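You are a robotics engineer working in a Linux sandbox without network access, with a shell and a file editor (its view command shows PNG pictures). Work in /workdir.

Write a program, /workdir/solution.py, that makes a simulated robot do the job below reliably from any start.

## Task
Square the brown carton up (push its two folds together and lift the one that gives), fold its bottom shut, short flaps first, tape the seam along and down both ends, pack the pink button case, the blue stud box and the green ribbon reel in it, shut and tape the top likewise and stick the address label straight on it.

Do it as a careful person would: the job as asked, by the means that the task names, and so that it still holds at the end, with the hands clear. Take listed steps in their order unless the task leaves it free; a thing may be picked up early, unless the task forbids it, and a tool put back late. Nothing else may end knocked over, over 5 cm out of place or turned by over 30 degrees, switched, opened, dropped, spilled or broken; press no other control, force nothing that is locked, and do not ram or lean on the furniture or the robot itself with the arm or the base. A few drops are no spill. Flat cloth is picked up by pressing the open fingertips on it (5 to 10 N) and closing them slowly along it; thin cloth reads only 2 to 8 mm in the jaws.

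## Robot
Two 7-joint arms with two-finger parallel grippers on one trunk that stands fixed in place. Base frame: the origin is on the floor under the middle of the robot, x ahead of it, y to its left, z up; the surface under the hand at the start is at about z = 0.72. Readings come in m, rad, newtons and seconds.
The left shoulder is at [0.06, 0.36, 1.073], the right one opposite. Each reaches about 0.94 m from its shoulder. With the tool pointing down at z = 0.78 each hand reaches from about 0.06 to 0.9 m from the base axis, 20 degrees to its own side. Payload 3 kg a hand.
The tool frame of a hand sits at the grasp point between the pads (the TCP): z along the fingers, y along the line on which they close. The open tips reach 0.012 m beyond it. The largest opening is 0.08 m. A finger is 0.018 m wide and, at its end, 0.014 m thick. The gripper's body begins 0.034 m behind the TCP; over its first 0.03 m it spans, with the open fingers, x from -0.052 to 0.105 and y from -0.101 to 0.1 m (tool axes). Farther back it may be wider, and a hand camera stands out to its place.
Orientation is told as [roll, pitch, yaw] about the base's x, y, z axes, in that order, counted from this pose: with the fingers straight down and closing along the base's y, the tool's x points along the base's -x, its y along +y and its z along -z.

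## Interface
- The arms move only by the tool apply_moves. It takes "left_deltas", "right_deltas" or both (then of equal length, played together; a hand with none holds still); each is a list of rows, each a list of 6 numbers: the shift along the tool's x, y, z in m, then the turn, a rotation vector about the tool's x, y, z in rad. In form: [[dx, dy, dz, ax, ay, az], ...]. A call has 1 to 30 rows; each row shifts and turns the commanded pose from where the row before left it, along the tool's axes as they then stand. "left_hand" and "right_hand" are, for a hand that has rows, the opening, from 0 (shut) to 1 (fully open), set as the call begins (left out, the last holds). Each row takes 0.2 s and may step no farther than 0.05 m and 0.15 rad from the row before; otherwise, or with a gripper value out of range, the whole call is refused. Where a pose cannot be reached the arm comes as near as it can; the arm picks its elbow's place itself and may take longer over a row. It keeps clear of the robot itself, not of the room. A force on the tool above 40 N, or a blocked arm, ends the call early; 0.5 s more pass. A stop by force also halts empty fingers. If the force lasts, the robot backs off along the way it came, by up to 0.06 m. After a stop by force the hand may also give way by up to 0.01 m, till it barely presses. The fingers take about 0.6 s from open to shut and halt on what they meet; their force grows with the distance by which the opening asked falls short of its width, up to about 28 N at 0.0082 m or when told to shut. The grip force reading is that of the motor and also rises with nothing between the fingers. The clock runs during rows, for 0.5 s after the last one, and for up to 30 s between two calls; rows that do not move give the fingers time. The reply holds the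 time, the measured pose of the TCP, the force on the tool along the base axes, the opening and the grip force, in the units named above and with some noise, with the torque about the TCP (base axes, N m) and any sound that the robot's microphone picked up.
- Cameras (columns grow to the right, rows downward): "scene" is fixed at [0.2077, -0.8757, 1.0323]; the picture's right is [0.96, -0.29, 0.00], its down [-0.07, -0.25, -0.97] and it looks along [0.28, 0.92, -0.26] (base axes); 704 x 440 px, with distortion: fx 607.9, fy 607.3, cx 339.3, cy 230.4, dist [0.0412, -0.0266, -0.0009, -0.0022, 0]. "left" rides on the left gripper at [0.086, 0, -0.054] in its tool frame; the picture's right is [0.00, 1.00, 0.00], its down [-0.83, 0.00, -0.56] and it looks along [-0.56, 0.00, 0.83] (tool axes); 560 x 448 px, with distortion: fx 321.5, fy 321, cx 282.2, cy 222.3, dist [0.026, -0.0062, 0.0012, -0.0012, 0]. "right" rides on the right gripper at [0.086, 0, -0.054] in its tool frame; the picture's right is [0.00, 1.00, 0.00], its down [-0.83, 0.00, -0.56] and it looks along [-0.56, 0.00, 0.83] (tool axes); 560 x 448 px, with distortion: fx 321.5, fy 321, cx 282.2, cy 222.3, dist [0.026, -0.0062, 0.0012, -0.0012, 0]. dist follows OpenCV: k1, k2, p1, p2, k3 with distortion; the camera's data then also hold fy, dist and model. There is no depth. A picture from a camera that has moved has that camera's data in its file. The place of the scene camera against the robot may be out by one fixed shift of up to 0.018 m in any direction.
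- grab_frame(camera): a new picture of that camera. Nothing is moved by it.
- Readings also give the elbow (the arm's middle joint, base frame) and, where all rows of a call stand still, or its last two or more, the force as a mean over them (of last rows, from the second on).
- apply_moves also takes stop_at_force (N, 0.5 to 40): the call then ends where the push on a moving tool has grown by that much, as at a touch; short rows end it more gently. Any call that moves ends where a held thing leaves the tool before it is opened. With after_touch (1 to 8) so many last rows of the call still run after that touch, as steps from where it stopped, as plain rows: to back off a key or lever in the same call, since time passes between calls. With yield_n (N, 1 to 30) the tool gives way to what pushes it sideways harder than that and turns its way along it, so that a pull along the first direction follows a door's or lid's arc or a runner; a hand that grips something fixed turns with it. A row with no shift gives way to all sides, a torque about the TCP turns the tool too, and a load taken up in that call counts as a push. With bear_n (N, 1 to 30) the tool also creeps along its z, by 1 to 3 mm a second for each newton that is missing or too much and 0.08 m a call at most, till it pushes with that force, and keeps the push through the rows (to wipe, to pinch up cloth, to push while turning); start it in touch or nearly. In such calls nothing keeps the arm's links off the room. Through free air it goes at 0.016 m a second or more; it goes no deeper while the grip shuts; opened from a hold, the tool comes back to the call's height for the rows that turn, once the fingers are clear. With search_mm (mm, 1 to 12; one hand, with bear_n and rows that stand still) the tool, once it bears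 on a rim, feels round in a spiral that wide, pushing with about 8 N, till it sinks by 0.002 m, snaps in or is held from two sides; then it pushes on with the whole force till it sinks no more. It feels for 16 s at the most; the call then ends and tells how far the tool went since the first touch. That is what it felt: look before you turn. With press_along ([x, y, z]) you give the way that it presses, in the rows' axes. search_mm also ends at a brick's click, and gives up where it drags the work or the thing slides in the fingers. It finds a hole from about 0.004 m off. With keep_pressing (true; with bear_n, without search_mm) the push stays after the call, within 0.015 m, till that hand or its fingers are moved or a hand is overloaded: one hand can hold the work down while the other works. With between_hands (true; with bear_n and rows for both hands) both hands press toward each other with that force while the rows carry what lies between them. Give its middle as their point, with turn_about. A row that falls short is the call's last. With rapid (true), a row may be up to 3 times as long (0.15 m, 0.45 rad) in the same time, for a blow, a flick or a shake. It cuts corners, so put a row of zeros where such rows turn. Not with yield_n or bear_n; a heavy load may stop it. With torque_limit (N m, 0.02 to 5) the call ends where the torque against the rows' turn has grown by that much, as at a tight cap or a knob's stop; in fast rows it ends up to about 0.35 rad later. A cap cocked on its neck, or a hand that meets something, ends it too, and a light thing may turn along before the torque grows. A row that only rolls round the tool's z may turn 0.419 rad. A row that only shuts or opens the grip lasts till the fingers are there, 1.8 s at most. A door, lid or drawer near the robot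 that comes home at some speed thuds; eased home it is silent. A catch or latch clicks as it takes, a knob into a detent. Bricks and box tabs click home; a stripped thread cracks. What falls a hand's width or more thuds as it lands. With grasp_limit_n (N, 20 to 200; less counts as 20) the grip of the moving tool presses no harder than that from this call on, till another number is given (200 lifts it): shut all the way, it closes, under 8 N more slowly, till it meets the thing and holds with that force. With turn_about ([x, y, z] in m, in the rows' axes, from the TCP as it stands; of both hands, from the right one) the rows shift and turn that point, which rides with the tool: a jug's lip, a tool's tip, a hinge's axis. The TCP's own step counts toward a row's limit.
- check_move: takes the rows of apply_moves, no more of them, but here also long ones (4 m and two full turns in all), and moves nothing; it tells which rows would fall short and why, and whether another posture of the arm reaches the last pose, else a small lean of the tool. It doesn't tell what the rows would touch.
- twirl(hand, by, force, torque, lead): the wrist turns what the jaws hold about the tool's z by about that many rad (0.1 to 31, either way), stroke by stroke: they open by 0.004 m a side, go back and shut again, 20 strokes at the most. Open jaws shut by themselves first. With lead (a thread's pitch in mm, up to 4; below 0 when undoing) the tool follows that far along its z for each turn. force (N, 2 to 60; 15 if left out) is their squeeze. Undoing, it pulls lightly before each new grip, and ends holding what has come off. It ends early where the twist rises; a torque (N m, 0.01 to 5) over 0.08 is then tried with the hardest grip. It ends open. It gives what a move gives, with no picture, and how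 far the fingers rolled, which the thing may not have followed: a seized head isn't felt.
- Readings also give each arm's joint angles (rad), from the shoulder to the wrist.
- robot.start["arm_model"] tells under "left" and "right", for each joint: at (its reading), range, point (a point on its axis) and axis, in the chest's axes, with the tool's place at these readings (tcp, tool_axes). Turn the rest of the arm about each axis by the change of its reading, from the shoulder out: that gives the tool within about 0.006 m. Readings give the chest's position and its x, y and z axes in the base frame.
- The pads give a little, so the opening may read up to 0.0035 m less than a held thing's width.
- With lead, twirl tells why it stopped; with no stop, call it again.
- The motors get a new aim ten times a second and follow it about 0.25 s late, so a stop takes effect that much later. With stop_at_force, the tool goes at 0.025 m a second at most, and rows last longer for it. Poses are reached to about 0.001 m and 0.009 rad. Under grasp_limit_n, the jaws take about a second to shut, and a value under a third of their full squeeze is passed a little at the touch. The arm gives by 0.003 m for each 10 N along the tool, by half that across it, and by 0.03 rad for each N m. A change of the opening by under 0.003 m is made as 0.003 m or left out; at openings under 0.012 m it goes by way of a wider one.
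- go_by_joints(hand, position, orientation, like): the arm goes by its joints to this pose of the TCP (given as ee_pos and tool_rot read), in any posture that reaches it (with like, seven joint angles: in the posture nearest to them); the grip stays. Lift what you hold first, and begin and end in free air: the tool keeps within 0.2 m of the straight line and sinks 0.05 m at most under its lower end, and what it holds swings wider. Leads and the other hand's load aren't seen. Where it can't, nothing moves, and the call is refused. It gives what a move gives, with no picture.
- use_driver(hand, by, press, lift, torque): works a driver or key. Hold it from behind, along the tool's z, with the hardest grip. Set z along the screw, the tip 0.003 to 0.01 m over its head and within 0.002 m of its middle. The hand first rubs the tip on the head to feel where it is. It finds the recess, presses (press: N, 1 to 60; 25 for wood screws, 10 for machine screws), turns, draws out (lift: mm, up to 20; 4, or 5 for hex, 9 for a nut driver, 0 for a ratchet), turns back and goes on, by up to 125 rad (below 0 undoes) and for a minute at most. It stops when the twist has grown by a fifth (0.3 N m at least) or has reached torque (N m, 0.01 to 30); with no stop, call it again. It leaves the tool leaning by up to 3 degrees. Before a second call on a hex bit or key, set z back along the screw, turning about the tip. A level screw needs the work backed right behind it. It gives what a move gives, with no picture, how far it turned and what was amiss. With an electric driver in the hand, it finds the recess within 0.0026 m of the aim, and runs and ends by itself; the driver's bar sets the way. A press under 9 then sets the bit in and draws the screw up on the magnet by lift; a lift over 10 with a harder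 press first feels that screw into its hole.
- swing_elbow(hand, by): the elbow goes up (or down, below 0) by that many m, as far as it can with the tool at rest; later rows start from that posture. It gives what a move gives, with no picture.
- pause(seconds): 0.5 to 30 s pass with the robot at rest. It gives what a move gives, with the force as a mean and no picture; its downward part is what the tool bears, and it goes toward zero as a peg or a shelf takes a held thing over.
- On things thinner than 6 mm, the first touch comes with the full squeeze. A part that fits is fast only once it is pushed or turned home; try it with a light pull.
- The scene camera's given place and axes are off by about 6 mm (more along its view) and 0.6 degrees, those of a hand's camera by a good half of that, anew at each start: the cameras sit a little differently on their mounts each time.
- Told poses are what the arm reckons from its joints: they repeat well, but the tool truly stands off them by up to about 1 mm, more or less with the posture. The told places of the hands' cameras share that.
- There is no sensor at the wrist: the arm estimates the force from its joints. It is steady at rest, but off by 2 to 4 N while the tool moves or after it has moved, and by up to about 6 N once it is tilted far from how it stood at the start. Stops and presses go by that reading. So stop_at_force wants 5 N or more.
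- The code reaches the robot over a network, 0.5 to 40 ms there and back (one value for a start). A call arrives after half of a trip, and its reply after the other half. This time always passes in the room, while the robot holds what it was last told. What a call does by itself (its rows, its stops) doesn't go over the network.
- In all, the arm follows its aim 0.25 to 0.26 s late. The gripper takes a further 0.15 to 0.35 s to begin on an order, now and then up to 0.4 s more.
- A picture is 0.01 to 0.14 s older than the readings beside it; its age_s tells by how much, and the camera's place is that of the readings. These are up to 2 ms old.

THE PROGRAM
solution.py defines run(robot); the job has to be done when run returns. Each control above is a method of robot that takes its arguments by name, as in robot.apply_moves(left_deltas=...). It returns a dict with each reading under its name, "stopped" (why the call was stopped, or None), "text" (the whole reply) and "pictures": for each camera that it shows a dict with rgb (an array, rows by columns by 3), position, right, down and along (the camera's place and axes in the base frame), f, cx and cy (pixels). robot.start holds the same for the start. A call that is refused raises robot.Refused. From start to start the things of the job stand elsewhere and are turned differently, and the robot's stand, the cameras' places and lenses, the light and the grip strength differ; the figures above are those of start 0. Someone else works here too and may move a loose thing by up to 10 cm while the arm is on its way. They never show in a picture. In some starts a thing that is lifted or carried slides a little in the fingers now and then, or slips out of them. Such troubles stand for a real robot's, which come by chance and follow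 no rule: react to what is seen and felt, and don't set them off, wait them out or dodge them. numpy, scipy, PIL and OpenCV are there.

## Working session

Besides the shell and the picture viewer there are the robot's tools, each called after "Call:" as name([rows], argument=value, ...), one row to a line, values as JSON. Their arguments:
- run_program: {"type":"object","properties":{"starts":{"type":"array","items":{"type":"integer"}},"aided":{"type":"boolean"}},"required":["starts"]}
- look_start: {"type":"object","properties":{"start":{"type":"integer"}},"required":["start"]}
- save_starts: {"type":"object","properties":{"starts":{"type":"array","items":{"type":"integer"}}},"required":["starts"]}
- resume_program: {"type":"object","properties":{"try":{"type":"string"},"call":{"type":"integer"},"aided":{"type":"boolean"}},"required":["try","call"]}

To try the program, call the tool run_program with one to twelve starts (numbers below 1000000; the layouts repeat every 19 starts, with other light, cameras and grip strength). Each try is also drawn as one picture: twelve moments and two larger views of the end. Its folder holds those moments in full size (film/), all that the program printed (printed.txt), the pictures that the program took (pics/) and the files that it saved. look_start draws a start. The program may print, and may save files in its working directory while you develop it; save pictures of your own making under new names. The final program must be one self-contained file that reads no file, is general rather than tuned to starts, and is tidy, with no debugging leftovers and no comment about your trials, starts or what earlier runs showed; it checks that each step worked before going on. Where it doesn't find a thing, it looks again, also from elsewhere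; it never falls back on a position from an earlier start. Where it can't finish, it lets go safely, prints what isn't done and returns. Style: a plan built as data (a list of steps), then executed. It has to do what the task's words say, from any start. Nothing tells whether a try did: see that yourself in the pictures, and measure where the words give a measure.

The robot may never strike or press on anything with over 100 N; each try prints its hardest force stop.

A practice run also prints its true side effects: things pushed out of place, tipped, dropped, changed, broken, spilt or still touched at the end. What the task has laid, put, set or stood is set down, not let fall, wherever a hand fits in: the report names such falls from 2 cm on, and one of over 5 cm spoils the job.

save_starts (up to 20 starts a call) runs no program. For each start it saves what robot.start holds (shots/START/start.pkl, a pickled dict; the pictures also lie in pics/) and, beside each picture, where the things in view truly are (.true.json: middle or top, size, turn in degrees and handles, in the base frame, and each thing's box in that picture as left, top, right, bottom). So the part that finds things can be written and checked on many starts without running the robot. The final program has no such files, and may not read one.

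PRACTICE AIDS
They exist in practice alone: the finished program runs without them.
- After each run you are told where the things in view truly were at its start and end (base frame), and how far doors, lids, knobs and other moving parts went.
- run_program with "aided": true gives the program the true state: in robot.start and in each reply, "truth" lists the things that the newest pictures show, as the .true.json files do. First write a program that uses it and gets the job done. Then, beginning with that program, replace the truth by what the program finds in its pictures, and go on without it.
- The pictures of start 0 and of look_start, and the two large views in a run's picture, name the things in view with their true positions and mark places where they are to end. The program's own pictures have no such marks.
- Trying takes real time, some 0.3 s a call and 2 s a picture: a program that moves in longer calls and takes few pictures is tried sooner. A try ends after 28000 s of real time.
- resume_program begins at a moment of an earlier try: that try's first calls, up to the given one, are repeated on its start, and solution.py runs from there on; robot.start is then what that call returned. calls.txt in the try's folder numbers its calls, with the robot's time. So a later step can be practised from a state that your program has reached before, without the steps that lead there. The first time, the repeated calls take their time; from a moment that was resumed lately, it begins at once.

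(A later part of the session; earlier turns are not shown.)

```bash
cd /workdir/src; cat c_rig.py d_see.py e_things.py
```

```text
# ---------------------------------------------------------------- obstacles and motion

class Trouble(Exception):
    """A step did not go as it should."""


def require(condition, complaint):
    if not condition:
        raise Trouble(complaint)


Box = namedtuple("Box", "frame half")
Leg = namedtuple("Leg", "poses step gap hold", defaults=(0.02, None, 0))
Motion = namedtuple("Motion", "legs work note onward", defaults=((), None, {}))
STAND = [Box(shift(-0.1, 0, 0.54), vec(0.27, 0.6, 0.2)), Box(shift(-0.167, 0, 1.2), vec(0.05, 0.05, 0.5)),
         Box(shift(-0.09, 0, 1.55), vec(0.12, 0.06, 0.12))]
CREEP, GENTLE = 0.0018, 0.006
ROOMY = 0.04
TRAVEL_GAP = 0.028
ARMS_APART = 0.005
ELBOW_LEVER = 0.3
JOINT_WEIGHTS = vec(1, 1, 0.8, 0.8, 0.5, 0.4, 0.2)
REST = vec(-0.2, -0.6, 0, 2.45, 0, 1.29, -0.2)


def box_gap(balls, boxes):
    """Least distance of each set of balls from the boxes."""
    gap = np.full(balls.shape[:-2], 1.0)
    flat = balls.reshape(-1, 4)
    for frame, half in boxes if len(flat) else ():
        beyond = np.abs((flat[:, :3] - frame[:3, 3]) @ frame[:3, :3]).T - half[:, None]
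        outside = np.maximum(beyond, 0)
        distance = np.sqrt((outside * outside).sum(0)) + np.minimum(beyond.max(0), 0) - flat[:, 3]
        gap = np.minimum(gap, distance.reshape(balls.shape[:-1]).min(-1))
    return gap


def paths_of(legs):
    """Each hand's poses through the legs; a hand that a pose doesn't name stays where it is."""
    poses = [each for leg in legs for each in leg.poses]
    now = {hand: next(each[hand] for each in poses if hand in each) for hand in HANDS if any(hand in each for each in poses)}
    paths = {hand: [] for hand in now}
    for each in poses:
        now.update(each)
        for hand in now:
            paths[hand].append(now[hand])
    return paths


def with_lead_in(motion, keep):
    """Where a first pose is too near the shoulder to be taken by the joints, the motion begins farther out."""
    first = {hand: path[0] for hand, path in paths_of(motion.legs).items()}
    entry = dict(first)
    for hand, target in first.items():
        outward = (target @ shift(z=-FLANGE_TO_TCP))[:2, 3] - shoulder(hand)[:2]
        for distance in () if hand in keep else (0, 0.025, 0.05, 0.075):
            entry[hand] = shift(*outward * distance / np.linalg.norm(outward)) @ target
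            if len(postures(hand, entry[hand])) >= 30:
                break
        else:
            entry[hand] = target
    return motion._replace(legs=[motion.legs[0]._replace(poses=[entry, first] + motion.legs[0].poses)] + motion.legs[1:])


def merit(first, second, between=1.0):
    return min(first[0], second[0], between, ROOMY) + first[1] + second[1]


class Rig:
    """The robot, with what is known of the room around it."""

    def __init__(self, robot):
        self.robot = robot
        self.reading = dict(robot.start)
        self.aim = {hand: self.measured(hand) for hand in HANDS}
        self.load = {hand: NOTHING for hand in HANDS}
        self.obstacles = {"stand": STAND}
        self.sounds = []
        self.random = np.random.default_rng(0)

    def call(self, control, **arguments):
        try:
            reply = getattr(self.robot, control)(**arguments)
        except self.robot.Refused as refusal:
            raise Trouble(f"the robot refused {control}: {refusal}") from refusal
        self.reading.update(reply)
        self.sounds += [sound.strip() for sound in str(reply.get("heard", "")).split(",") if sound]
        return reply

    def measured(self, hand):
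        axes = Rotation.from_euler("xyz", self.reading[hand + "_tool_rot"]).as_matrix()
        return pose(self.reading[hand + "_ee_pos"], axes) @ DOWN

    def joints(self, hand):
        return vec(*self.reading[hand + "_joint angles"])

    def force(self, hand):
        return vec(*self.reading[hand + "_wrist_force"])

    def give(self, hand):
        """How far a hand is pushed off its aim."""
        return (self.measured(hand) - self.aim[hand])[:3, 3]

    def gap(self, hand):
        return self.reading[hand + "_finger_gap"]

    def wait(self, seconds):
        self.call("pause", seconds=seconds)

    def move(self, paths, gap=None, step=0.035, bumps=2):
        """Plays tool paths, {hand: [pose, ...]}. Where a slow one is stopped at a touch, it creeps on from there."""
        steps = subdivide(self.aim, paths, step, min(0.12, 0.03 + 5 * step))
        for first in range(0, max(map(len, steps.values())), 30):
            parts, arguments = {hand: poses[first:first + 30] for hand, poses in steps.items()}, {}
            for hand, part in parts.items():
                arguments[hand + "_deltas"] = [difference(a, b).tolist() for a, b in zip([self.aim[hand]] + part, part)]
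                if gap is not None:
                    arguments[hand + "_hand"] = gap / FULL_GAP
            reply = self.call("apply_moves", **arguments)
            if reply["stopped"] or "out of reach" in reply["text"]:
                self.aim = {hand: self.measured(hand) for hand in HANDS}
                require(bumps and step <= GENTLE and "force" in str(reply["stopped"]), reply["stopped"] or "a pose was out of reach")
                row = first + np.argmin(sum(vec(*(apart(self.aim[hand], each) for each in part)) for hand, part in parts.items()))
                self.move({hand: poses[row:row + 3] for hand, poses in steps.items()}, gap, CREEP, 0)
                self.move({hand: poses[row + 3:] or poses[-1:] for hand, poses in steps.items()}, gap, step, bumps - 1)
                return
            self.aim.update({hand: part[-1] for hand, part in parts.items()})

    def boxes(self, without=()):
        return [box for name, boxes in self.obstacles.items() if name not in without for box in boxes]

    def balls(self, hand, joints=None, gap=None):
        fingers = finger_balls(self.gap(hand) if gap is None else gap)
        return arm_balls(hand, self.joints(hand) if joints is None else joints, np.vstack([fingers, self.load[hand]]))

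    def tool_gap(self, balls, work=()):
        """Distance of a hand's balls from the room. At work, the hand may touch the work and its fingers the table."""
        body = len(HAND_BALLS)
        return np.minimum(box_gap(balls[..., :body, :], self.boxes(work)),
                          box_gap(balls[..., body:, :], self.boxes((*work, "table") if work else ())))

    def widest(self, hand, motion):
        gaps = [leg.gap for leg in motion.legs if leg.gap is not None and hand in leg.poses[-1]]
        return max(gaps, default=self.gap(hand))

    def hand_balls(self, motion):
        """The balls of each hand alone along a motion."""
        for hand, path in paths_of(motion.legs).items():
            poses = np.array(subdivide({hand: path[0]}, {hand: path + motion.onward.get(hand, [])}, 0.02, 0.15)[hand])
            balls = np.vstack([HAND_BALLS, finger_balls(self.widest(hand, motion)), self.load[hand]])
            yield placed_balls(poses[:, :3, 3], poses[:, :3, :3], balls)

    def hand_gap(self, motion):
        """Distance of the hands alone from the room: a quick test before the arms are planned."""
        return min(self.tool_gap(balls, motion.work).min() for balls in self.hand_balls(motion))

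    def sweeps(self, hand, first, steps, gap, work):
        """Follows a path from each first posture; gives (clearance, ease, posture, balls on the way), the best first."""
        found = []
        for joints in follow(hand, first, steps):
            balls = self.balls(hand, joints, gap)
            if not found:
                hand_room = min(self.tool_gap(balls[:, ARM_BALLS:], work).min(),
                                box_gap(balls[:, WRIST_BALLS:ARM_BALLS], self.boxes(work)).min())
            room = min(hand_room, box_gap(balls[:, BASE_BALLS:WRIST_BALLS], self.boxes()).min(), own_gap(balls).min())
            room = min(room, ELBOW_LEVER * (JOINT_HIGH[3] - joints[:, 3].max()) - 0.004)
            margin, swing = joint_margin(joints).min(), np.abs(np.diff(joints, axis=0)).max()
            ease = (0.03 * min(margin, 0.4) + 0.1 * min(margin, 0.1) - 0.02 * max(swing - 0.4, 0)
                    - 0.001 * np.abs(joints[0] - self.joints(hand)).sum())
            found.append((room, ease, joints[0], balls))
        return sorted(found, key=lambda sweep: -min(sweep[0], ROOMY) - sweep[1])

    def rate(self, motion, keep=()):
        """The clearance that a motion leaves, and the best postures to begin it in; a hand without a part goes to rest.

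        The hands in keep stay in the postures that they have.
        """
        paths = paths_of(motion.legs)
        starts = {hand: self.aim[hand] if hand in keep else path[0] for hand, path in paths.items()}
        steps = subdivide(starts, paths, 0.03, 0.14)
        sweeps = []
        for hand, path in paths.items():
            first = self.joints(hand)[None] if hand in keep else postures(hand, starts[hand])
            onward = subdivide({hand: path[-1]}, {hand: motion.onward.get(hand, path[-1:])}, 0.03, 0.14)[hand]
            first = first[::max(1, len(first) // 16)]
            sweeps.append(self.sweeps(hand, first, steps[hand] + onward, self.widest(hand, motion), motion.work) if len(first) else [])
            if not sweeps[-1]:
                return -1.0, None
        together = len(steps[hand]) + 1
        hands = (*paths, OTHER[hand])[:2]
        if len(paths) == 1:
            sweeps.append([(1.0, 0.0, REST, self.balls(OTHER[hand], None if OTHER[hand] in keep else REST))])
        best = (-9, None, None)
        for a, b in sorted(itertools.product(*sweeps), key=lambda pair: -merit(*pair)):
            if merit(a, b) <= best[0]:
                break
            between = ball_gap(a[3][:together, BASE_BALLS:], b[3][:together, BASE_BALLS:]).min() - ARMS_APART
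            if merit(a, b, between) > best[0]:
                goals = {hand: sweep[2] for hand, sweep in zip(hands, (a, b)) if hand not in keep}
                best = (merit(a, b, between), min(a[0], b[0], between), goals)
        return best[1:]

    def choose(self, motions, keep=(), enough=ROOMY / 2, tries=10):
        """The first motion that leaves enough room, else the roomiest: (clearance, postures, motion)."""
        motions = list(motions)
        quick = [min(self.hand_gap(motion), enough) for motion in motions]
        best = (-1.0, None, None)
        for index in np.argsort(-np.round(quick, 3), kind="stable")[:tries]:
            if best[0] >= quick[index] - 0.002:
                break
            motion = with_lead_in(motions[index], keep)
            room, goals = self.rate(motion, keep)
            if room > best[0]:
                best = (room, goals, motion)
        return best

    def clearance(self, hand, joints, others):
        balls = self.balls(hand, joints)
        return np.minimum.reduce([box_gap(balls[:, BASE_BALLS:], self.boxes()), own_gap(balls), ball_gap(balls, others)])

    def route(self, hand, goal, standing, attempts):
        """Joint angles to pass on a clear way to one arm's goal, or None: two random trees are grown till they meet."""
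        start, others = standing[hand], self.balls(OTHER[hand], standing[OTHER[hand]])[0]
        ends = np.array([start, goal])
        end_room = self.clearance(hand, ends, others)
        if ball_gap(self.balls(hand, goal), others)[0] < TRAVEL_GAP:
            return None

        def advance(first, last):
            """The farthest clear point on a straight leg; near a tight end the way may be as tight as that end."""
            leg = np.linspace(first, last, int(np.abs(last - first).max() / 0.04) + 2)
            away = np.abs(leg[:, None] - ends).max(-1)
            needed = np.minimum(TRAVEL_GAP, (end_room - 0.002 + 0.04 * away).min(1))
            blocked = np.flatnonzero(self.clearance(hand, leg, others) < needed)
            return leg[max(blocked[0] - 2, 0)] if len(blocked) else last

        def reaches(first, last):
            return advance(first, last) is last

        def grow(tree, target):
            branch = min(tree, key=lambda nodes: np.linalg.norm((nodes[-1] - target) * JOINT_WEIGHTS))
            tree.append(branch + [advance(branch[-1], target)])
            return tree[-1]

        if reaches(start, goal):
            return [goal]
        trees = [[start]], [[goal]]
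        for attempt in range(attempts):
            around = (start, goal, REST, (start + goal) / 2)[self.random.integers(4)]
            sample = around + self.random.normal(size=7) * self.random.uniform(0.15, 0.8)
            own = grow(trees[attempt % 2], np.clip(sample, JOINT_LOW + 0.25, JOINT_HIGH - 0.25))
            other = grow(trees[1 - attempt % 2], own[-1])
            if other[-1] is own[-1]:
                way = own + other[-2::-1] if attempt % 2 == 0 else other + own[-2::-1]
                short = [0]
                while short[-1] < len(way) - 1:
                    short.append(next((k for k in range(len(way) - 1, short[-1] + 1, -1) if reaches(way[short[-1]], way[k])),
                                      short[-1] + 1))
                return [way[k] for k in short[1:]]
        return None

    def travel(self, hand, route):
        """Goes by the joints, in legs short enough to stay on the checked way; by rows where a leg is refused."""
        for end in route:
            legs = np.linspace(self.joints(hand), end, math.ceil(np.abs(end - self.joints(hand)).max()) + 1)[1:]
            for joints in np.clip(legs, JOINT_LOW + 0.2, JOINT_HIGH - 0.2):
                target = tool_pose(hand, joints)
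                try:
                    reply = self.call("go_by_joints", hand=hand, position=target[:3, 3].tolist(), like=joints.tolist(),
                                      orientation=Rotation.from_matrix((target @ DOWN)[:3, :3]).as_euler("xyz").tolist())
                except Trouble:
                    self.move({hand: [tool_pose(hand, between) for between in np.linspace(self.joints(hand), joints, 10)[1:]]})
                    continue
                if reply["stopped"]:
                    self.aim = {each: self.measured(each) for each in HANDS}
                    raise Trouble(reply["stopped"])
                self.aim[hand] = target

    def routes(self, order, attempts):
        standing, routes = {hand: self.joints(hand) for hand in HANDS}, []
        for hand, goal in order:
            ways = [way for way in (self.route(hand, goal, standing, attempts) for _ in range(3 if attempts else 1)) if way]
            if not ways:
                return None
            routes.append((hand, min(ways, key=lambda way: np.abs(np.diff([standing[hand], *way], axis=0) * JOINT_WEIGHTS).sum())))
            standing[hand] = goal
        return routes

    def take_postures(self, goals):
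        """Brings the arms to joint goals one after the other, in an order for which there is a way, a straight one if possible."""
        goals = {hand: goal for hand, goal in goals.items() if goal is not REST or np.abs(self.joints(hand) - REST).max() > 0.2}
        if not goals:
            return
        orders = [list(goals.items()), list(goals.items())[::-1]][:len(goals)]
        orders += [[(hand, REST)] + order for order in orders for hand, _ in order[1:]]
        routes = next(filter(None, (self.routes(order, attempts) for attempts in (0, 40, 400) for order in orders)), None)
        require(routes, "the arms find no way to their places")
        for hand, route in routes:
            self.travel(hand, route)

    def park(self, *hands):
        self.take_postures({hand: REST for hand in hands})

    def prepare(self, motions, keep=(), least=0.0, **limits):
        """Chooses among motions and brings the hands to the first poses of the chosen one."""
        room, goals, motion = self.choose(motions, keep, **limits)
        if room < least:
            raise Trouble("there is no room for the hands")
        for _ in range(3):
            self.take_postures(goals)
            goals = {hand: joints for hand, joints in goals.items() if np.abs(self.joints(hand) - joints).max() > 0.2}
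            if not goals or self.rate(motion, HANDS)[0] > min(room, ROOMY / 2) - 0.005:
                return motion
        raise Trouble("the arms don't take the postures that they need")

    def play(self, legs):
        for leg in legs:
            self.move(paths_of([leg]), leg.gap, leg.step)
            if leg.hold:
                self.wait(leg.hold)

    def perform(self, motions, **limits):
        motion = self.prepare(motions, **limits)
        self.play(motion.legs)
        return motion

    def picture(self, camera):
        return self.call("grab_frame", camera=camera)["pictures"][camera]


# ---------------------------------------------------------------- cameras

TABLE = 0.72
CAMERA_MOUNT = shift(0.0865, 0, -0.0535) @ turn(Y, -34.1) @ turn(Z, 90)


def viewpoint(target, distance, tilt, yaw):
    """Tool pose whose camera sees the target from that far, tilted from the vertical toward the yaw's direction."""
    camera = place(*target, yaw) @ turn(Y, -tilt) @ DOWN @ turn(Z, 90) @ shift(z=-distance)
    return camera @ np.linalg.inv(CAMERA_MOUNT)


# ---------------------------------------------------------------- the things and their measures

HALF_WIDTH, HALF_LENGTH, WALL, FLAP, BOARD = 0.0735, 0.1085, 0.096, 0.07, 0.0035
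LEFT_FOLD, RIGHT_FOLD, SHORT_WALL = 0.105, -0.245, 0.14
HALF_TUBE = WALL / 2 + FLAP
UPRIGHT, BOTTOM_UP = 0.099, 0.167
Standing = namedtuple("Standing", "frame rim short long")
GOODS = {"pink button case": vec(0.04, 0.026, 0.015), "blue stud box": vec(0.0425, 0.025, 0.016),
         "green ribbon reel": vec(0.028, 0.028, 0.014)}
REEL = "green ribbon reel"
GUN_HALF_HEIGHT, HANDLE_WIDTH = 0.029, 0.0218
GUN_GRIP = shift(-0.182, 0.033) @ DOWN
GUN_BALLS = np.array([(0, 0, -0.015, 0.015), (0, 0, 0.015, 0.015), (-0.04, 0.02, 0, 0.034), (-0.106, 0.06, 0, 0.058)]
                     + [(x, 0.033, 0, 0.019) for x in np.arange(-0.18, -0.29, -0.026)])
LABEL_HALF = vec(0.057, 0.038)
FEEDER_HEIGHT = 0.075
LABEL_BALLS = np.array([(x, 0, z, 0.025) for x in (-0.02, 0.02) for z in (0.03, 0.06, 0.09)])


def block(frame, half_x, half_y, height):
    """A box that stands on a frame."""
    return Box(frame @ shift(z=height / 2), vec(half_x, half_y, height / 2))


def flat_boxes(frame):
    return [block(frame @ shift(y=(LEFT_FOLD + RIGHT_FOLD) / 2), HALF_TUBE, (LEFT_FOLD - RIGHT_FOLD) / 2, 0.012)]


def tube_boxes(frame, half=HALF_TUBE):
    return [block(frame, half, HALF_LENGTH + 0.005, 2 * HALF_WIDTH)]


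def hinge(carton, side):
    """Frame of an upper flap's hinge, with x out of the wall; the long walls are at 0 and 180 degrees."""
    long = side % 180 == 0
    return carton.frame @ turn(Z, side) @ shift(0.072 if long else 0.105, 0, carton.rim - (0 if long else 0.004))


def on_flap(angle, reach, off):
    """A point beside a flap that is folded inward by the angle: so far from the hinge, so far off its outer face."""
    return shift(off * cos(angle) - reach * sin(angle), 0, reach * cos(angle) + off * sin(angle))


def flap_angles(carton):
    return dict(zip((0, 180, 90, 270), np.r_[np.broadcast_to(carton.long, 2), np.broadcast_to(carton.short, 2)]))


def standing_boxes(carton):
    return [block(carton.frame, HALF_WIDTH, HALF_LENGTH, carton.rim)] + [
        block(hinge(carton, side) @ turn(Y, -angle), BOARD / 2, HALF_WIDTH if side % 180 else HALF_LENGTH, FLAP)
        for side, angle in flap_angles(carton).items()]


def lid(carton):
    """Frame in the middle of the shut flaps' outer face, with y along the seam."""
    return carton.frame @ shift(z=carton.rim + BOARD / 2)


def gun_boxes(frame):
    """The gun's frame sits in its roller, with x along the handle and y toward the roll."""
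    roll = [Box(frame @ shift(-0.106, 0.06) @ turn(Z, angle), vec(0.05, 0.0225, GUN_HALF_HEIGHT)) for angle in (0, 45, 90, 135)]
    return roll + [Box(frame @ shift(-0.03, 0.015), vec(0.045, 0.028, GUN_HALF_HEIGHT)),
                   Box(frame @ shift(-0.23, 0.033), vec(0.066, 0.012, 0.016))]


def feeder_boxes(label):
    """The label's frame sits in its middle, with x away from the end that juts out."""
    return [block(label @ shift(0.026, 0, -FEEDER_HEIGHT), 0.06, 0.06, FEEDER_HEIGHT), Box(label, vec(*LABEL_HALF, 0.001))]


def goods_boxes(name, frame):
    """A little smaller than the thing, since a hand may pass close by it."""
    half = GOODS[name] - (0.004, 0.004, 0)
    if name == REEL:
        return [Box(frame @ turn(Z, angle), half * (0.97, 0.4, 1)) for angle in (0, 45, 90, 135)]
    return [Box(frame, half)]


def held(balls, grip):
    """Balls of a thing as they ride with the tool that holds it."""
    return np.c_[carry(np.linalg.inv(grip), balls[:, :3]), balls[:, 3]]


def goods_balls(name):
    half = GOODS[name]
    return np.array([(x, y, 0, half[2] * 1.2) for x in np.linspace(-1, 1, 3) * (half[0] - half[2])
                     for y in vec(-1, 1) * (half[1] - half[2])])
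```

```bash
cd /workdir/src; cat f_motions.py g_layout.py
```

```text
# ---------------------------------------------------------------- motions; each function gives its variants, the best first

SQUEEZE = 0.0055
SQUARED = shift(y=-0.045)
OVER_THE_TOP = (108, 115, 122, 129, 135)
AT_CARTON = ("carton",)


def drag_motions(start, end):
    """Both hands press on the flat carton and slide it over the table."""
    for ahead, lean in ((0, 0), (0.03, 0), (0.06, 0), (0.06, 15)):
        def press(frame, lift=0.0):
            return {"left": pointing(frame @ shift(0, 0.05, 0.006 + lift), -90),
                    "right": pointing(frame @ shift(ahead, -0.2, 0.009 + lift) @ turn(X, lean), -90)}

        yield Motion([Leg([press(start, 0.12), press(start, 0.02)], gap=0.048), Leg([press(start)], 0.003),
                      Leg([press(blend(start, end, part)) for part in np.linspace(0.2, 1, 5)], 0.008),
                      Leg([press(end, 0.12)])], AT_CARTON)


def fold_finger(flat, angle, reach, lean):
    """The right fingertips' edge at the fold that gives, when its wall has been turned up by the angle."""
    along = RIGHT_FOLD + SHORT_WALL + np.interp(angle, (66, 100), (0, SQUARED[1, 3])) - reach * cos(angle)
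    return {"right": pointing(flat @ shift(0, along, BOARD + reach * sin(angle)) @ turn(X, lean), -90, FINGER_HALF_WIDTH)}


def square_motions(flat):
    """The folds are pushed together; the right one gives and is lifted over the top, so that it springs back square.

    The left hand stays till the right one presses from above; the wall that rises against it shifts the carton.
    """
    def left(along, height, lean=5):
        return {"left": pointing(flat @ shift(0, LEFT_FOLD + along, height) @ turn(X, -lean), -90, -FINGER_HALF_WIDTH)}

    def right(angle, reach, lean=20, lift=0.0):
        return fold_finger(raised(flat, lift), angle, reach, lean)

    yield Motion([
        Leg([left(0.01, height) | right(0, 0.151, 14, height) for height in (0.13, 0.02)], gap=0.048),
        Leg([left(0.01, 0.004) | right(0, 0.151, 14, 0.0035)], 0.004),
        Leg([left(-0.005, 0.0035) | right(0, 0.135, 14, 0.003)], CREEP),
        Leg([left(-0.005, 0.0035) | right(5, 0.135, 16), left(-0.004, 0.0035) | right(10, 0.136, 18),
             left(-0.002, 0.004, 6) | right(20, 0.139), left(0, 0.0045, 8) | right(30, 0.14)], 0.004),
        Leg([left(0, 0.006, 9) | right(42, 0.1405), left(-0.002, 0.009, 11) | right(55, 0.141),
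             left(-0.003, 0.0125, 12) | right(66, 0.1415)], 0.006),
        Leg([right(80, 0.143), right(90, 0.144), right(102, 0.144)], 0.003), Leg([right(102, 0.137)], CREEP),
        Leg([left(0.012, 0.0125, 12)], 0.004), Leg([left(0.03, 0.12, 12), left(0.08, 0.22, 12)]),
        *(Leg([right(angle, 0.1375, 20 - (angle - 100) / 3)], 0.006) for angle in OVER_THE_TOP),
        Leg([right(125, 0.16, 12), right(100, 0.165), right(100, 0.25)], 0.012)], AT_CARTON)


def palms(body, point, spin, depth, lean):
    """Both hands' fingertips on the short walls of a body; the wrists lean that far toward the spin from its z."""
    result = {}
    for hand in HANDS:
        wall = body @ shift(point[0], SIDE[hand] * HALF_LENGTH, point[1]) @ turn(Y, spin - 90) @ turn(X, 90 * SIDE[hand])
        result[hand] = wall @ shift(FINGER_HALF_WIDTH, 0, depth) @ turn(Y, -lean) @ fingertip(FINGER_HALF_WIDTH)
    return result


def squeezed_carry(bodies, point, spin, lean, gap):
    """Takes a body between both hands at its first pose and sets it down at its last; the second leg is the squeeze."""
    def at(body, depth):
        return palms(body, point, spin, depth, lean)

    first, last = bodies[0], bodies[-1]
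    return Motion([Leg([at(raised(first, 0.09), -0.032), at(first, -0.028)], gap=gap),
                   Leg([at(first, -0.012), at(first, SQUEEZE)], 0.003),
                   Leg([at(body, SQUEEZE) for body in bodies[1:-1]], 0.01),
                   Leg([at(last, SQUEEZE), at(last, -0.008)], 0.004),
                   Leg([at(last, -0.022), at(raised(last, 0.1), -0.03)])], AT_CARTON)


def quarter_turn(start, end, half_x, half_z, lift):
    """Poses of a body's middle while it is tipped away from the robot, just clear of the table."""
    def at(angle, above):
        return raised(blend(start, end, angle / 90), above + half_z * cos(angle) + half_x * sin(angle)) @ turn(Y, angle)

    return [at(0, 0)] + [at(angle, lift) for angle in range(0, 91, 10)] + [at(90, 0)]


def stand_motions(start, end):
    """The lying tube is stood on its top flaps."""
    bodies = quarter_turn(start, end, HALF_TUBE, HALF_WIDTH, 0.012)
    return (squeezed_carry(bodies, (-0.025, height), spin, lean, 0.04)
            for lean in (12, 22, 6) for height, spin in ((0.029, -25), (0.032, -33), (0.035, -40)))


def lay_motions(start, end):
    """The carton, taped bottom up, is laid on its side with its open end toward the robot."""
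    bodies = quarter_turn(start, end, HALF_WIDTH, (BOTTOM_UP + BOARD / 2) / 2, 0.012)
    return (squeezed_carry(bodies, (-0.05, 0.056), spin, lean, 0.014) for lean in (12, 22) for spin in (-75, -85, -65))


def raise_motions(start, end):
    """One hand pinches the upper flap of the lying carton and turns it upright."""
    half = (BOTTOM_UP + BOARD / 2) / 2
    bodies = quarter_turn(start, end, half, HALF_WIDTH, 0.02)
    for slant, spin, hand in itertools.product((30, 15, 45, 0), (90, -90), HANDS):
        grip = shift(0.016 - half, 0, HALF_WIDTH - BOARD / 2) @ turn(Z, -SIDE[hand] * slant) @ turn(Y, 90) @ turn(Z, spin)
        first, last = bodies[0] @ grip, bodies[-1] @ grip
        yield Motion([Leg([{hand: raised(first, 0.03) @ shift(z=-0.07)}, {hand: first @ shift(z=-0.045)}], gap=0.034),
                      Leg([{hand: first}], 0.01), Leg([{hand: first}], gap=0, hold=1),
                      Leg([{hand: body @ grip} for body in bodies[1:-1]], 0.012), Leg([{hand: raised(last, 0.002)}], 0.004),
                      Leg([{hand: raised(last, 0.002)}], gap=0.03, hold=1), Leg([{hand: last @ shift(z=-0.08)}])], AT_CARTON, hand)


def turn_motions(carton, end):
    """The standing carton is carried to another place and heading."""
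    bodies = [carton.frame] + [raised(blend(carton.frame, end, part), 0.004) for part in np.linspace(0, 1, 6)] + [end]
    return (squeezed_carry(bodies, (0, carton.rim - 0.04), spin, 62, 0.06) for spin in (25, 0, 40))


def tuck_motions(carton):
    """Both short flaps are folded in, well past square, and held there."""
    def at(inward, height):
        return {hand: pointing(hinge(carton, 90 * SIDE[hand]) @ shift(-inward, 0, height), -90 * SIDE[hand], 0, -0.055 * SIDE[hand])
                for hand in HANDS}

    arc = [at(reach * sin(angle), reach * cos(angle)) for angle, reach in ((0, .05), (20, .048), (40, .045), (60, .04), (75, .037))]
    deepest = at(0.024, -0.033) if carton.rim == BOTTOM_UP else at(0.029, -0.028)
    yield Motion([Leg([at(-0.025, 0.11), at(-0.025, 0.05)], gap=FULL_GAP),
                  Leg(arc + [at(0.035, 0), at(0.033, -0.018), deepest], 0.007, hold=8),
                  Leg([at(0.035, -0.015), at(0.04, 0), at(0.04, 0.04), at(0.02, 0.11)], 0.015)], AT_CARTON)


def long_flap_motions(carton, face, leans, entry, fold, hold, leave):
    """Each hand folds a long flap, from outside (face 1) or inside (-1), through (angle, reach, off) stations."""
    for lean, sides, far_spin in itertools.product(leans, ((180, 0), (0, 180)), (0, 180)):
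        def at(angle, reach, off, lift=0.0):
            result = {}
            for hand, side in zip(HANDS, sides):
                axes = turn(Y, lean + max(angle, 0) / 10) @ turn(Z, side or far_spin)
                corner = FINGER_HALF_WIDTH * np.clip(8 * face * vec(cos(angle), 0, sin(angle)) @ axes[:3, 0], -1, 1)
                point = raised(hinge(carton, side), lift) @ on_flap(angle, reach, face * (off + BOARD / 2))
                result[hand] = pointing(point @ axes, 0, corner)
            return result

        yield Motion([Leg([at(*entry[0], lift=0.05)] + [at(*station) for station in entry], gap=0.048),
                      Leg([at(*station) for station in fold], 0.01, hold=hold),
                      Leg([at(*station) for station in leave], 0.015)], AT_CARTON)


def close_motions(carton):
    """The long flaps are folded down onto the short ones and held there."""
    first = min(np.min(carton.long), 10) - 2
    fold = [(angle, 0.05 - max(angle, 0) / 18000, 0) for angle in np.linspace(first, 90, 9)] + [(90, 0.045, -0.003)]
    return long_flap_motions(carton, 1, (39, 33), [(first, 0.075, 0.022), (first, 0.055, 0.014)], fold, 9,
                             [(70, 0.045, 0), (50, 0.045, 0), (30, 0.05, 0), (20, 0.1, 0.01)])


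def spread_motions(carton):
    """The long flaps are folded outward, so that a hand can reach down between them."""
    return long_flap_motions(carton, -1, (36, 29), [(0, 0.09, 0.02), (0, 0.055, 0.02)],
                             [(angle, 0.052, 0) for angle in range(0, -106, -15)], 4,
                             [(-90, 0.055, 0), (-60, 0.06, 0.003), (-30, 0.09, 0.008), (-20, 0.13, 0.008)])


def spins(name):
    return range(0, 360, 30 if name == REEL else 180)


def take_legs(name, hand, tool, play):
    return [Leg([{hand: raised(tool, 0.13)}, {hand: raised(tool, 0.035)}], gap=2 * GOODS[name][1] + 2 * play),
            Leg([{hand: tool}], 0.008), Leg([{hand: tool}], gap=0, hold=1)]


def pick_motions(name, frame):
    """Takes one of the goods for packing; the note names the hand and the grip, counted from the thing's middle.

    A box is taken aslant near one end: under an upright hand, its other end then reaches down to the carton's floor.
    """
    half = GOODS[name]
    grips = [pointing(shift(0.014 - half[0], 0, half[2] - 0.014) @ turn(Y, -pitch)) for pitch in (24, 12, 0)]
    if name == REEL:
        grips = [pointing(shift(z=half[2] - 0.016) @ turn(Y, pitch)) for pitch in (0, 15, -15)]
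    for grip, play, spin, hand in itertools.product(grips, (0.01, 0.005), spins(name), HANDS):
        tool = frame @ turn(Z, spin) @ grip
        yield Motion(take_legs(name, hand, tool, play) + [Leg([{hand: raised(tool, 0.15)}])], (name,), (hand, grip))


def transfer_motions(name, start, end, lift):
    """Carries one of the goods to another place on the table, no higher than the lift."""
    offsets = (0,) if name == REEL else (0, -0.024)
    for pitch, offset, play, spin, hand in itertools.product((0, 20, -20, 35), offsets, (0.01, 0.005), spins(name), HANDS):
        grip = turn(Z, spin) @ pointing(shift(offset, 0, GOODS[name][2] - 0.018) @ turn(Y, -pitch))
        first, last = start @ grip, raised(end @ grip, 0.001)
        way = [{hand: raised(blend(start, end, part) @ grip, lift)} for part in np.linspace(0, 1, 5)]
        yield Motion(take_legs(name, hand, first, play) + [
            Leg(way + [{hand: raised(last, 0.012)}]), Leg([{hand: last}], 0.005),
            Leg([{hand: last}], gap=2 * GOODS[name][1] + 0.012, hold=1), Leg([{hand: raised(last, 0.13)}])], (name,), hand)


def slide_motions(name, start, end):
    """Presses the fingertips on one of the goods and slides it, where they find no room beside it."""
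    for spin, hand in itertools.product(range(0, 360, 45), HANDS):
        def at(part, height):
            return {hand: pointing(blend(start, end, part) @ shift(z=GOODS[name][2] + height), spin)}

        yield Motion([Leg([at(0, 0.12), at(0, 0.012)], gap=0.02), Leg([at(0, -0.002)], CREEP),
                      Leg([at(part, -0.002) for part in np.linspace(0.25, 1, 4)], 0.008), Leg([at(1, 0.12)])], (name,))


def pack_motions(name, carton, ends, hand, grip):
    """Lowers a box to one of the carton's ends, or the reel onto the boxes; the note names the end."""
    half = GOODS[name]
    corners = carry(pointing(np.eye(4)) @ np.linalg.inv(grip), list(itertools.product(*zip(-half, half))))
    along = 0.0 if name == REEL else HALF_LENGTH - BOARD - 0.002 - corners[:, 0].max()
    for end in ends:
        def at(offset, height):
            return {hand: pointing(carton.frame @ turn(Z, 90 * end) @ shift(offset, 0, height))}

        entry, lowest = max(along - 0.012, 0.018), 0.056
        inside = max(along, 0.016)
        yield Motion([Leg([at(entry, 0.24), at(entry, 0.1)], 0.015), Leg([at(entry, 0.07), at(inside, 0.064), at(inside, lowest)], 0.005),
                      Leg([at(inside, lowest)], gap=2 * half[1] + 0.012, hold=1), Leg([at(inside, 0.22)], 0.015)], AT_CARTON, end)


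def gun_motions(gun, grip, gap):
    """Goes down to the gun's handle, takes or lets go of it, and rises again."""
    tool = gun @ grip
    for ahead in (0, 0.06):
        high = {"right": raised(gun @ shift(ahead) @ grip, 0.2)}
        yield Motion([Leg([high, {"right": raised(tool, 0.07)}, {"right": raised(tool, 0.02)}], gap=None if gap else 0.05),
                      Leg([{"right": tool}], 0.003), Leg([{"right": tool}], gap=gap, hold=1),
                      Leg([{"right": raised(tool, 0.07)}, high])], ("gun", "table"))


ROLLER = 0.012
ON_WALL = HALF_LENGTH + ROLLER
TAIL = 0.042
TACK = [(ON_WALL + 0.015, 0.04, 96), (ON_WALL + 0.01, -TAIL, 96), (ON_WALL - 0.0065, -TAIL, 96)]
CLIMB = [(ON_WALL - 0.0065, 0.008, 96), (0.11, 0.013, 96), (0.1, 0.012, 95), (0.08, 0.011, 85)]
ALONG = [(0.06, 0.009, 65), (0.03, 0.008, 50), (-0.09, 0.008, 38)]
DESCEND = [(-HALF_LENGTH, 0.009, 35), (-0.116, 0.007, 35), (-ON_WALL, 0.001, 35), (-ON_WALL, -0.006, 35),
           (0.0027 - ON_WALL, -0.012, 35), (0.0027 - ON_WALL, -TAIL, 35)]
CUT = [(0.0027 - ON_WALL, -TAIL, slope) for slope in (46, 50, 54, 58)]
LEAVE = [(-0.13, -0.04, 54), (-0.125, 0.02, 56), (-0.03, 0.1, 60)]


def roller_poses(carton, grip, stations):
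    """Stations are (place along the seam, height over the lid, slope of the gun) of the roller."""
    return [{"right": lid(carton) @ shift(0, along, height) @ turn(Z, 90) @ turn(Y, slope) @ turn(X, 90) @ grip}
            for along, height, slope in stations]


def holder(carton, along, heading, lean, height):
    """The left hand with a finger on either long flap, beside the tape."""
    point = lid(carton) @ shift(0, along, height) @ turn(Z, heading) @ turn(Y, lean)
    return {"left": pointing(point, 180, FINGER_HALF_WIDTH)}


def tape_start_motions(carton, grip):
    """The left hand holds the flaps shut while the tape is tacked to the near end and drawn up onto the lid."""
    onward = {"right": [each["right"] for each in roller_poses(carton, grip, ALONG + DESCEND + CUT + LEAVE)]}
    tack = roller_poses(carton, grip, TACK)
    for heading, lean in ((225, 25), (225, 32), (215, 20), (235, 30)):
        def hold(height):
            return holder(carton, -0.05, heading, lean, height)

        yield Motion([Leg([hold(0.08) | tack[0]]), Leg([hold(0.08), hold(0.01)], 0.015, FULL_GAP), Leg([hold(-0.005)], 0.005),
                      Leg(tack[1:2], 0.012), Leg(tack[2:], 0.004, hold=0.5), Leg(roller_poses(carton, grip, CLIMB), 0.004),
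                      Leg([hold(0.03), {"left": shift(-0.02, 0.03) @ hold(0.08)["left"]}], 0.015)], AT_CARTON, None, onward)


def tape_end_motions(carton, grip):
    """The left hand holds the carton from behind the gun while the tape is rolled down the far end and cut."""
    for heading, lean in ((90, 30), (90, 40), (105, 25), (75, 35)):
        def hold(height):
            return holder(carton, 0.06, heading, lean, height)

        yield Motion([Leg([hold(0.08) | roller_poses(carton, grip, ALONG)[-1]]), Leg([hold(0.08), hold(0.01)], 0.015, FULL_GAP),
                      Leg([hold(-0.005)], 0.005), Leg(roller_poses(carton, grip, DESCEND), 0.004),
                      *(Leg([each], 0.004) for each in roller_poses(carton, grip, CUT)),
                      Leg(roller_poses(carton, grip, LEAVE[:2]), 0.01), Leg([hold(0.03), {"left": shift(0, 0.05) @ hold(0.1)["left"]}]),
                      Leg(roller_poses(carton, grip, LEAVE[2:]))], AT_CARTON)


def label_grip(spin):
    return shift(0.016 - LABEL_HALF[0], 0, 0.005) @ turn(Y, 135) @ turn(Z, spin) @ fingertip()


def peel_motions(label):
    """Pinches the end of the label that juts out of the feeder and peels it off; the note is the hand's spin."""
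    for spin in (90, -90):
        def at(ahead, lift, back=0.0):
            return {"left": label @ shift(ahead, 0, lift) @ label_grip(spin) @ shift(z=-back)}

        yield Motion([Leg([at(0, 0.03, 0.05), at(0, 0, 0.03)], gap=0.036), Leg([at(0, 0)], 0.006), Leg([at(0, 0)], gap=0, hold=1),
                      Leg([at(0.002, 0.02), at(0.008, 0.05), at(0.02, 0.12)], 0.005)], ("feeder", "table"), spin)


def stick_motions(carton, spin):
    """Trails the hanging label onto the lid, along the seam, and lets go; the note is where it then lies."""
    hanging = 2 * LABEL_HALF[0] - 0.016
    for aside, heading in itertools.product((-0.025, 0.025), (-90, 90)):
        target = lid(carton) @ shift(aside) @ turn(Z, heading)

        def at(height, back=0.0):
            along = LABEL_HALF[0] - math.sqrt(hanging ** 2 - min(height, 0.08) ** 2) - back
            return {"left": target @ shift(along, 0, height) @ turn(Y, 135) @ turn(Z, spin) @ fingertip()}

        yield Motion([Leg([at(0.16), at(0.09)], 0.015), Leg([at(height) for height in (0.08, 0.07, 0.055, 0.04, 0.025, 0.012)], 0.005),
                      Leg([at(0.017)], gap=0.012, hold=1), Leg([at(0.017, 0.04)], 0.004),
                      Leg([{"left": raised(at(0.017, 0.05)["left"], 0.08)}])], AT_CARTON, target)


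def press_motions(label):
    """Dabs the label down all over with the fingertips."""
    for spin, hand in itertools.product((0, 180), HANDS):
        def at(along, height):
            return {hand: pointing(label @ shift(along, 0, height), spin)}

        dabs = [at(along, height) for along in (0, 0.023, 0.046, -0.023, -0.046) for height in (0.008, -0.003, -0.003, 0.008)]
        yield Motion([Leg([at(0, 0.08), at(0, 0.02)], gap=0.03), Leg(dabs, 0.005), Leg([at(0, 0.1)])], AT_CARTON)


def look_motions(target, distance, views):
    """Views are {hand: (tilt, heading)} of cameras that look at the target."""
    for view in views:
        yield Motion([Leg([{hand: viewpoint(target, distance, *angles) for hand, angles in view.items()}], gap=FULL_GAP)])


# ---------------------------------------------------------------- choice of the places to work at

Places = namedtuple("Places", "flat work flip")
Trial = namedtuple("Trial", "carton motions gun", defaults=(False,))
SPARE = 0.018
SPREAD = -55


def surface_points(boxes, spacing=0.02):
    """Points on the boxes' upright faces, as balls without size."""
    points = []
    for frame, half in boxes:
        grid = np.array(list(itertools.product(*(np.linspace(-1, 1, math.ceil(2 * size / spacing) + 1) for size in half))))
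        points.append(carry(frame, grid[np.abs(grid[:, :2]).max(1) == 1] * half))
    return np.pad(np.vstack(points), ((0, 0), (0, 1)))


def sweep_boxes(boxes_at, start, end, count=5):
    return [box for part in np.linspace(0, 1, count) for box in boxes_at(blend(start, end, part))]


class Planner:
    """Tries motions out on a copy of the rig, in which the arms rest and the goods are left out."""

    def __init__(self, rig):
        self.rig = copy.copy(rig)
        self.room = {name: boxes for name, boxes in rig.obstacles.items() if name not in GOODS and name != "carton"}
        self.table = self.room["table"][0]

    def attempt(self, trial, goods=None):
        rig = self.rig
        rig.obstacles = {name: boxes for name, boxes in self.room.items() if name != "gun" or not trial.gun}
        rig.obstacles.update(goods or {}, carton=trial.carton)
        rig.load = {"left": NOTHING, "right": held(GUN_BALLS, GUN_GRIP) if trial.gun else NOTHING}
        rig.reading = {hand + "_joint angles": REST for hand in HANDS}
        rig.reading.update(left_finger_gap=FULL_GAP, right_finger_gap=HANDLE_WIDTH if trial.gun else FULL_GAP)
        room, _, motion = rig.choose(trial.motions, enough=SPARE)
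        return room, motion

    def margin(self, boxes, overhang=0.0):
        """How far the boxes stay from the table's edges and from the things that are not to be moved."""
        points = surface_points(boxes)
        inside = (self.table.half[:2] - np.abs(carry(np.linalg.inv(self.table.frame), points[:, :3])[:, :2])).min()
        return min(inside + overhang, box_gap(points, [box for name in self.room if name != "table" for box in self.room[name]]))

    def best_place(self, candidates, margin_at, trials_at):
        """The first candidate with room to spare for all its trials, else the roomiest; and what sweeps over the table there."""
        best = (0.0, None, None)
        for frame in candidates:
            room, swept = min(margin_at(frame), SPARE), []
            for trial in trials_at(frame):
                if room <= best[0] + 0.001:
                    break
                clearance, motion = self.attempt(trial)
                room = min(room, clearance)
                if motion:
                    swept += [surface_points(trial.carton)] + [balls.reshape(-1, 4) for balls in self.rig.hand_balls(motion)]
            if room > best[0] + 0.001:
                best = (room, frame, np.vstack(swept))
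            if best[0] >= SPARE - 0.003:
                break
        if best[1] is None:
            raise Trouble("there is no room on the table to work in")
        return best[1:]

    @staticmethod
    def around(x, y, yaw, steps):
        """Places on the table near a preferred one, the nearest first."""
        offsets = sorted(itertools.product(range(-2, 3), repeat=3), key=lambda each: sum(abs(k) ** 1.5 for k in each))
        return [place(x + a * steps[0], y + b * steps[1], TABLE, yaw + c * steps[2]) for a, b, c in offsets]

    def work_place(self, front, middle):
        """Where the flaps are folded and taped and the goods are packed: turned a little, for the sake of the gun hand."""
        def trials(frame):
            for rim, long in ((UPRIGHT, SPREAD), (BOTTOM_UP, 0)):
                shut, opened = Standing(frame, rim, 90, 90), Standing(frame, rim, 0, long)
                yield Trial(standing_boxes(shut), tape_start_motions(shut, GUN_GRIP), True)
                yield Trial(standing_boxes(opened), tuck_motions(opened))
                yield Trial(standing_boxes(opened._replace(short=90)), close_motions(opened))
                yield Trial(standing_boxes(shut), tape_end_motions(shut, GUN_GRIP), True)
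            opened = Standing(frame, UPRIGHT, 0, 0)
            yield Trial(standing_boxes(opened), spread_motions(opened))

        x = max(front + 0.115, 0.4)
        return self.best_place(self.around(x, middle, -16 - 160 * (x - 0.4), (0.012, 0.025, 5)),
                               lambda frame: self.margin(standing_boxes(Standing(frame, UPRIGHT, 0, 0)), 0.01), trials)

    def flip_place(self, work):
        def trials(frame):
            taped, lying = Standing(frame, BOTTOM_UP, 90, 90), tube_boxes(frame, BOTTOM_UP / 2)
            yield Trial(standing_boxes(taped), lay_motions(frame, frame))
            yield Trial(lying, raise_motions(frame, work))
            yield Trial(standing_boxes(taped._replace(frame=work)), turn_motions(taped._replace(frame=work), frame))

        return self.best_place(self.around(work[0, 3] + 0.04, work[1, 3], 0, (0.02, 0.02, 4)),
                               lambda frame: self.margin(tube_boxes(frame, 0.1)), trials)

    def flat_place(self, flat, work, front, middle):
        """Where the carton is squared: where it lies if there is room, else it is dragged."""
        def trials(frame):
            yield Trial(flat_boxes(frame), square_motions(frame))
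            yield Trial(tube_boxes(frame @ SQUARED), stand_motions(frame @ SQUARED, work))
            if frame is not flat:
                yield Trial(sweep_boxes(flat_boxes, flat, frame), drag_motions(flat, frame))

        def margin(frame):
            return SPARE if frame is flat else self.margin(sweep_boxes(flat_boxes, blend(flat, frame, 0.3), frame), 0.06) + 0.008

        return self.best_place([flat] + self.around(max(front + 0.115, 0.375), middle + 0.085, 3, (0.02, 0.022, 7)), margin, trials)

    def places(self, flat, gun, label):
        """The three places, and the balls of all that will sweep over the table at the goods' height."""
        front = self.table.frame[0, 3] - self.table.half[0]
        middle = (gun[1, 3] + label[1, 3]) / 2 + 0.02
        work, swept_work = self.work_place(front, middle)
        flip, swept_flip = self.flip_place(work)
        squaring, swept_flat = self.flat_place(flat, work, front, middle)
        fetching = [balls.reshape(-1, 4) for motion in (*gun_motions(gun, GUN_GRIP, 0), *peel_motions(label))
                    for balls in self.rig.hand_balls(motion)]
        swept = np.vstack([swept_work, swept_flip, swept_flat, surface_points(sweep_boxes(tube_boxes, squaring @ SQUARED, work)), *fetching])
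        return Places(squaring, work, flip), swept[swept[:, 2] - swept[:, 3] < TABLE + 0.05]

    def access(self, name, frame, work, others):
        """The room for taking one of the goods from there once the open carton stands at the work place."""
        return self.attempt(Trial(standing_boxes(Standing(work, UPRIGHT, 0, SPREAD)), pick_motions(name, frame)), others)[0]

    def free_spots(self, name, frame, work, swept, others):
        """Places where one of the goods is out of the way and within reach, the nearest first."""
        half, crowd = GOODS[name], [box for boxes in others.values() for box in boxes]
        grid = frame[:3, 3] + vec(*itertools.product(np.arange(-0.3, 0.3, 0.015), np.arange(-0.6, 0.6, 0.015), [0]))
        probes = np.pad(grid, ((0, 0), (0, 1)), constant_values=half[1])[:, None]
        fixed = [box for key in self.room if key != "table" for box in self.room[key]]
        free = (box_gap(probes, fixed + crowd) > 0.02) & (box_gap(probes - (0, 0, 0.03, half[1]), [self.table]) < -0.01)
        grid = grid[free][ball_gap(probes[free], swept) > 0.012]
        grid = grid[np.argsort(np.linalg.norm(grid - frame[:3, 3], axis=1))]
        while len(grid):
            spots = (place(*grid[0], yaw_of(frame) + angle) for angle in (0, 30, -30, 60, -60, 90)[:1 if name == REEL else None])
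            spot = next((spot for spot in spots if self.margin(boxes := goods_boxes(name, spot)) > 0.014
                         and box_gap(surface_points(boxes), crowd) > 0.03 and box_gap(swept, boxes) > 0.018
                         and self.access(name, spot, work, others) > 0.011), None)
            if spot is not None:
                yield spot
            grid = grid[np.linalg.norm(grid - grid[0], axis=1) > (0 if spot is None else 0.04)]
```

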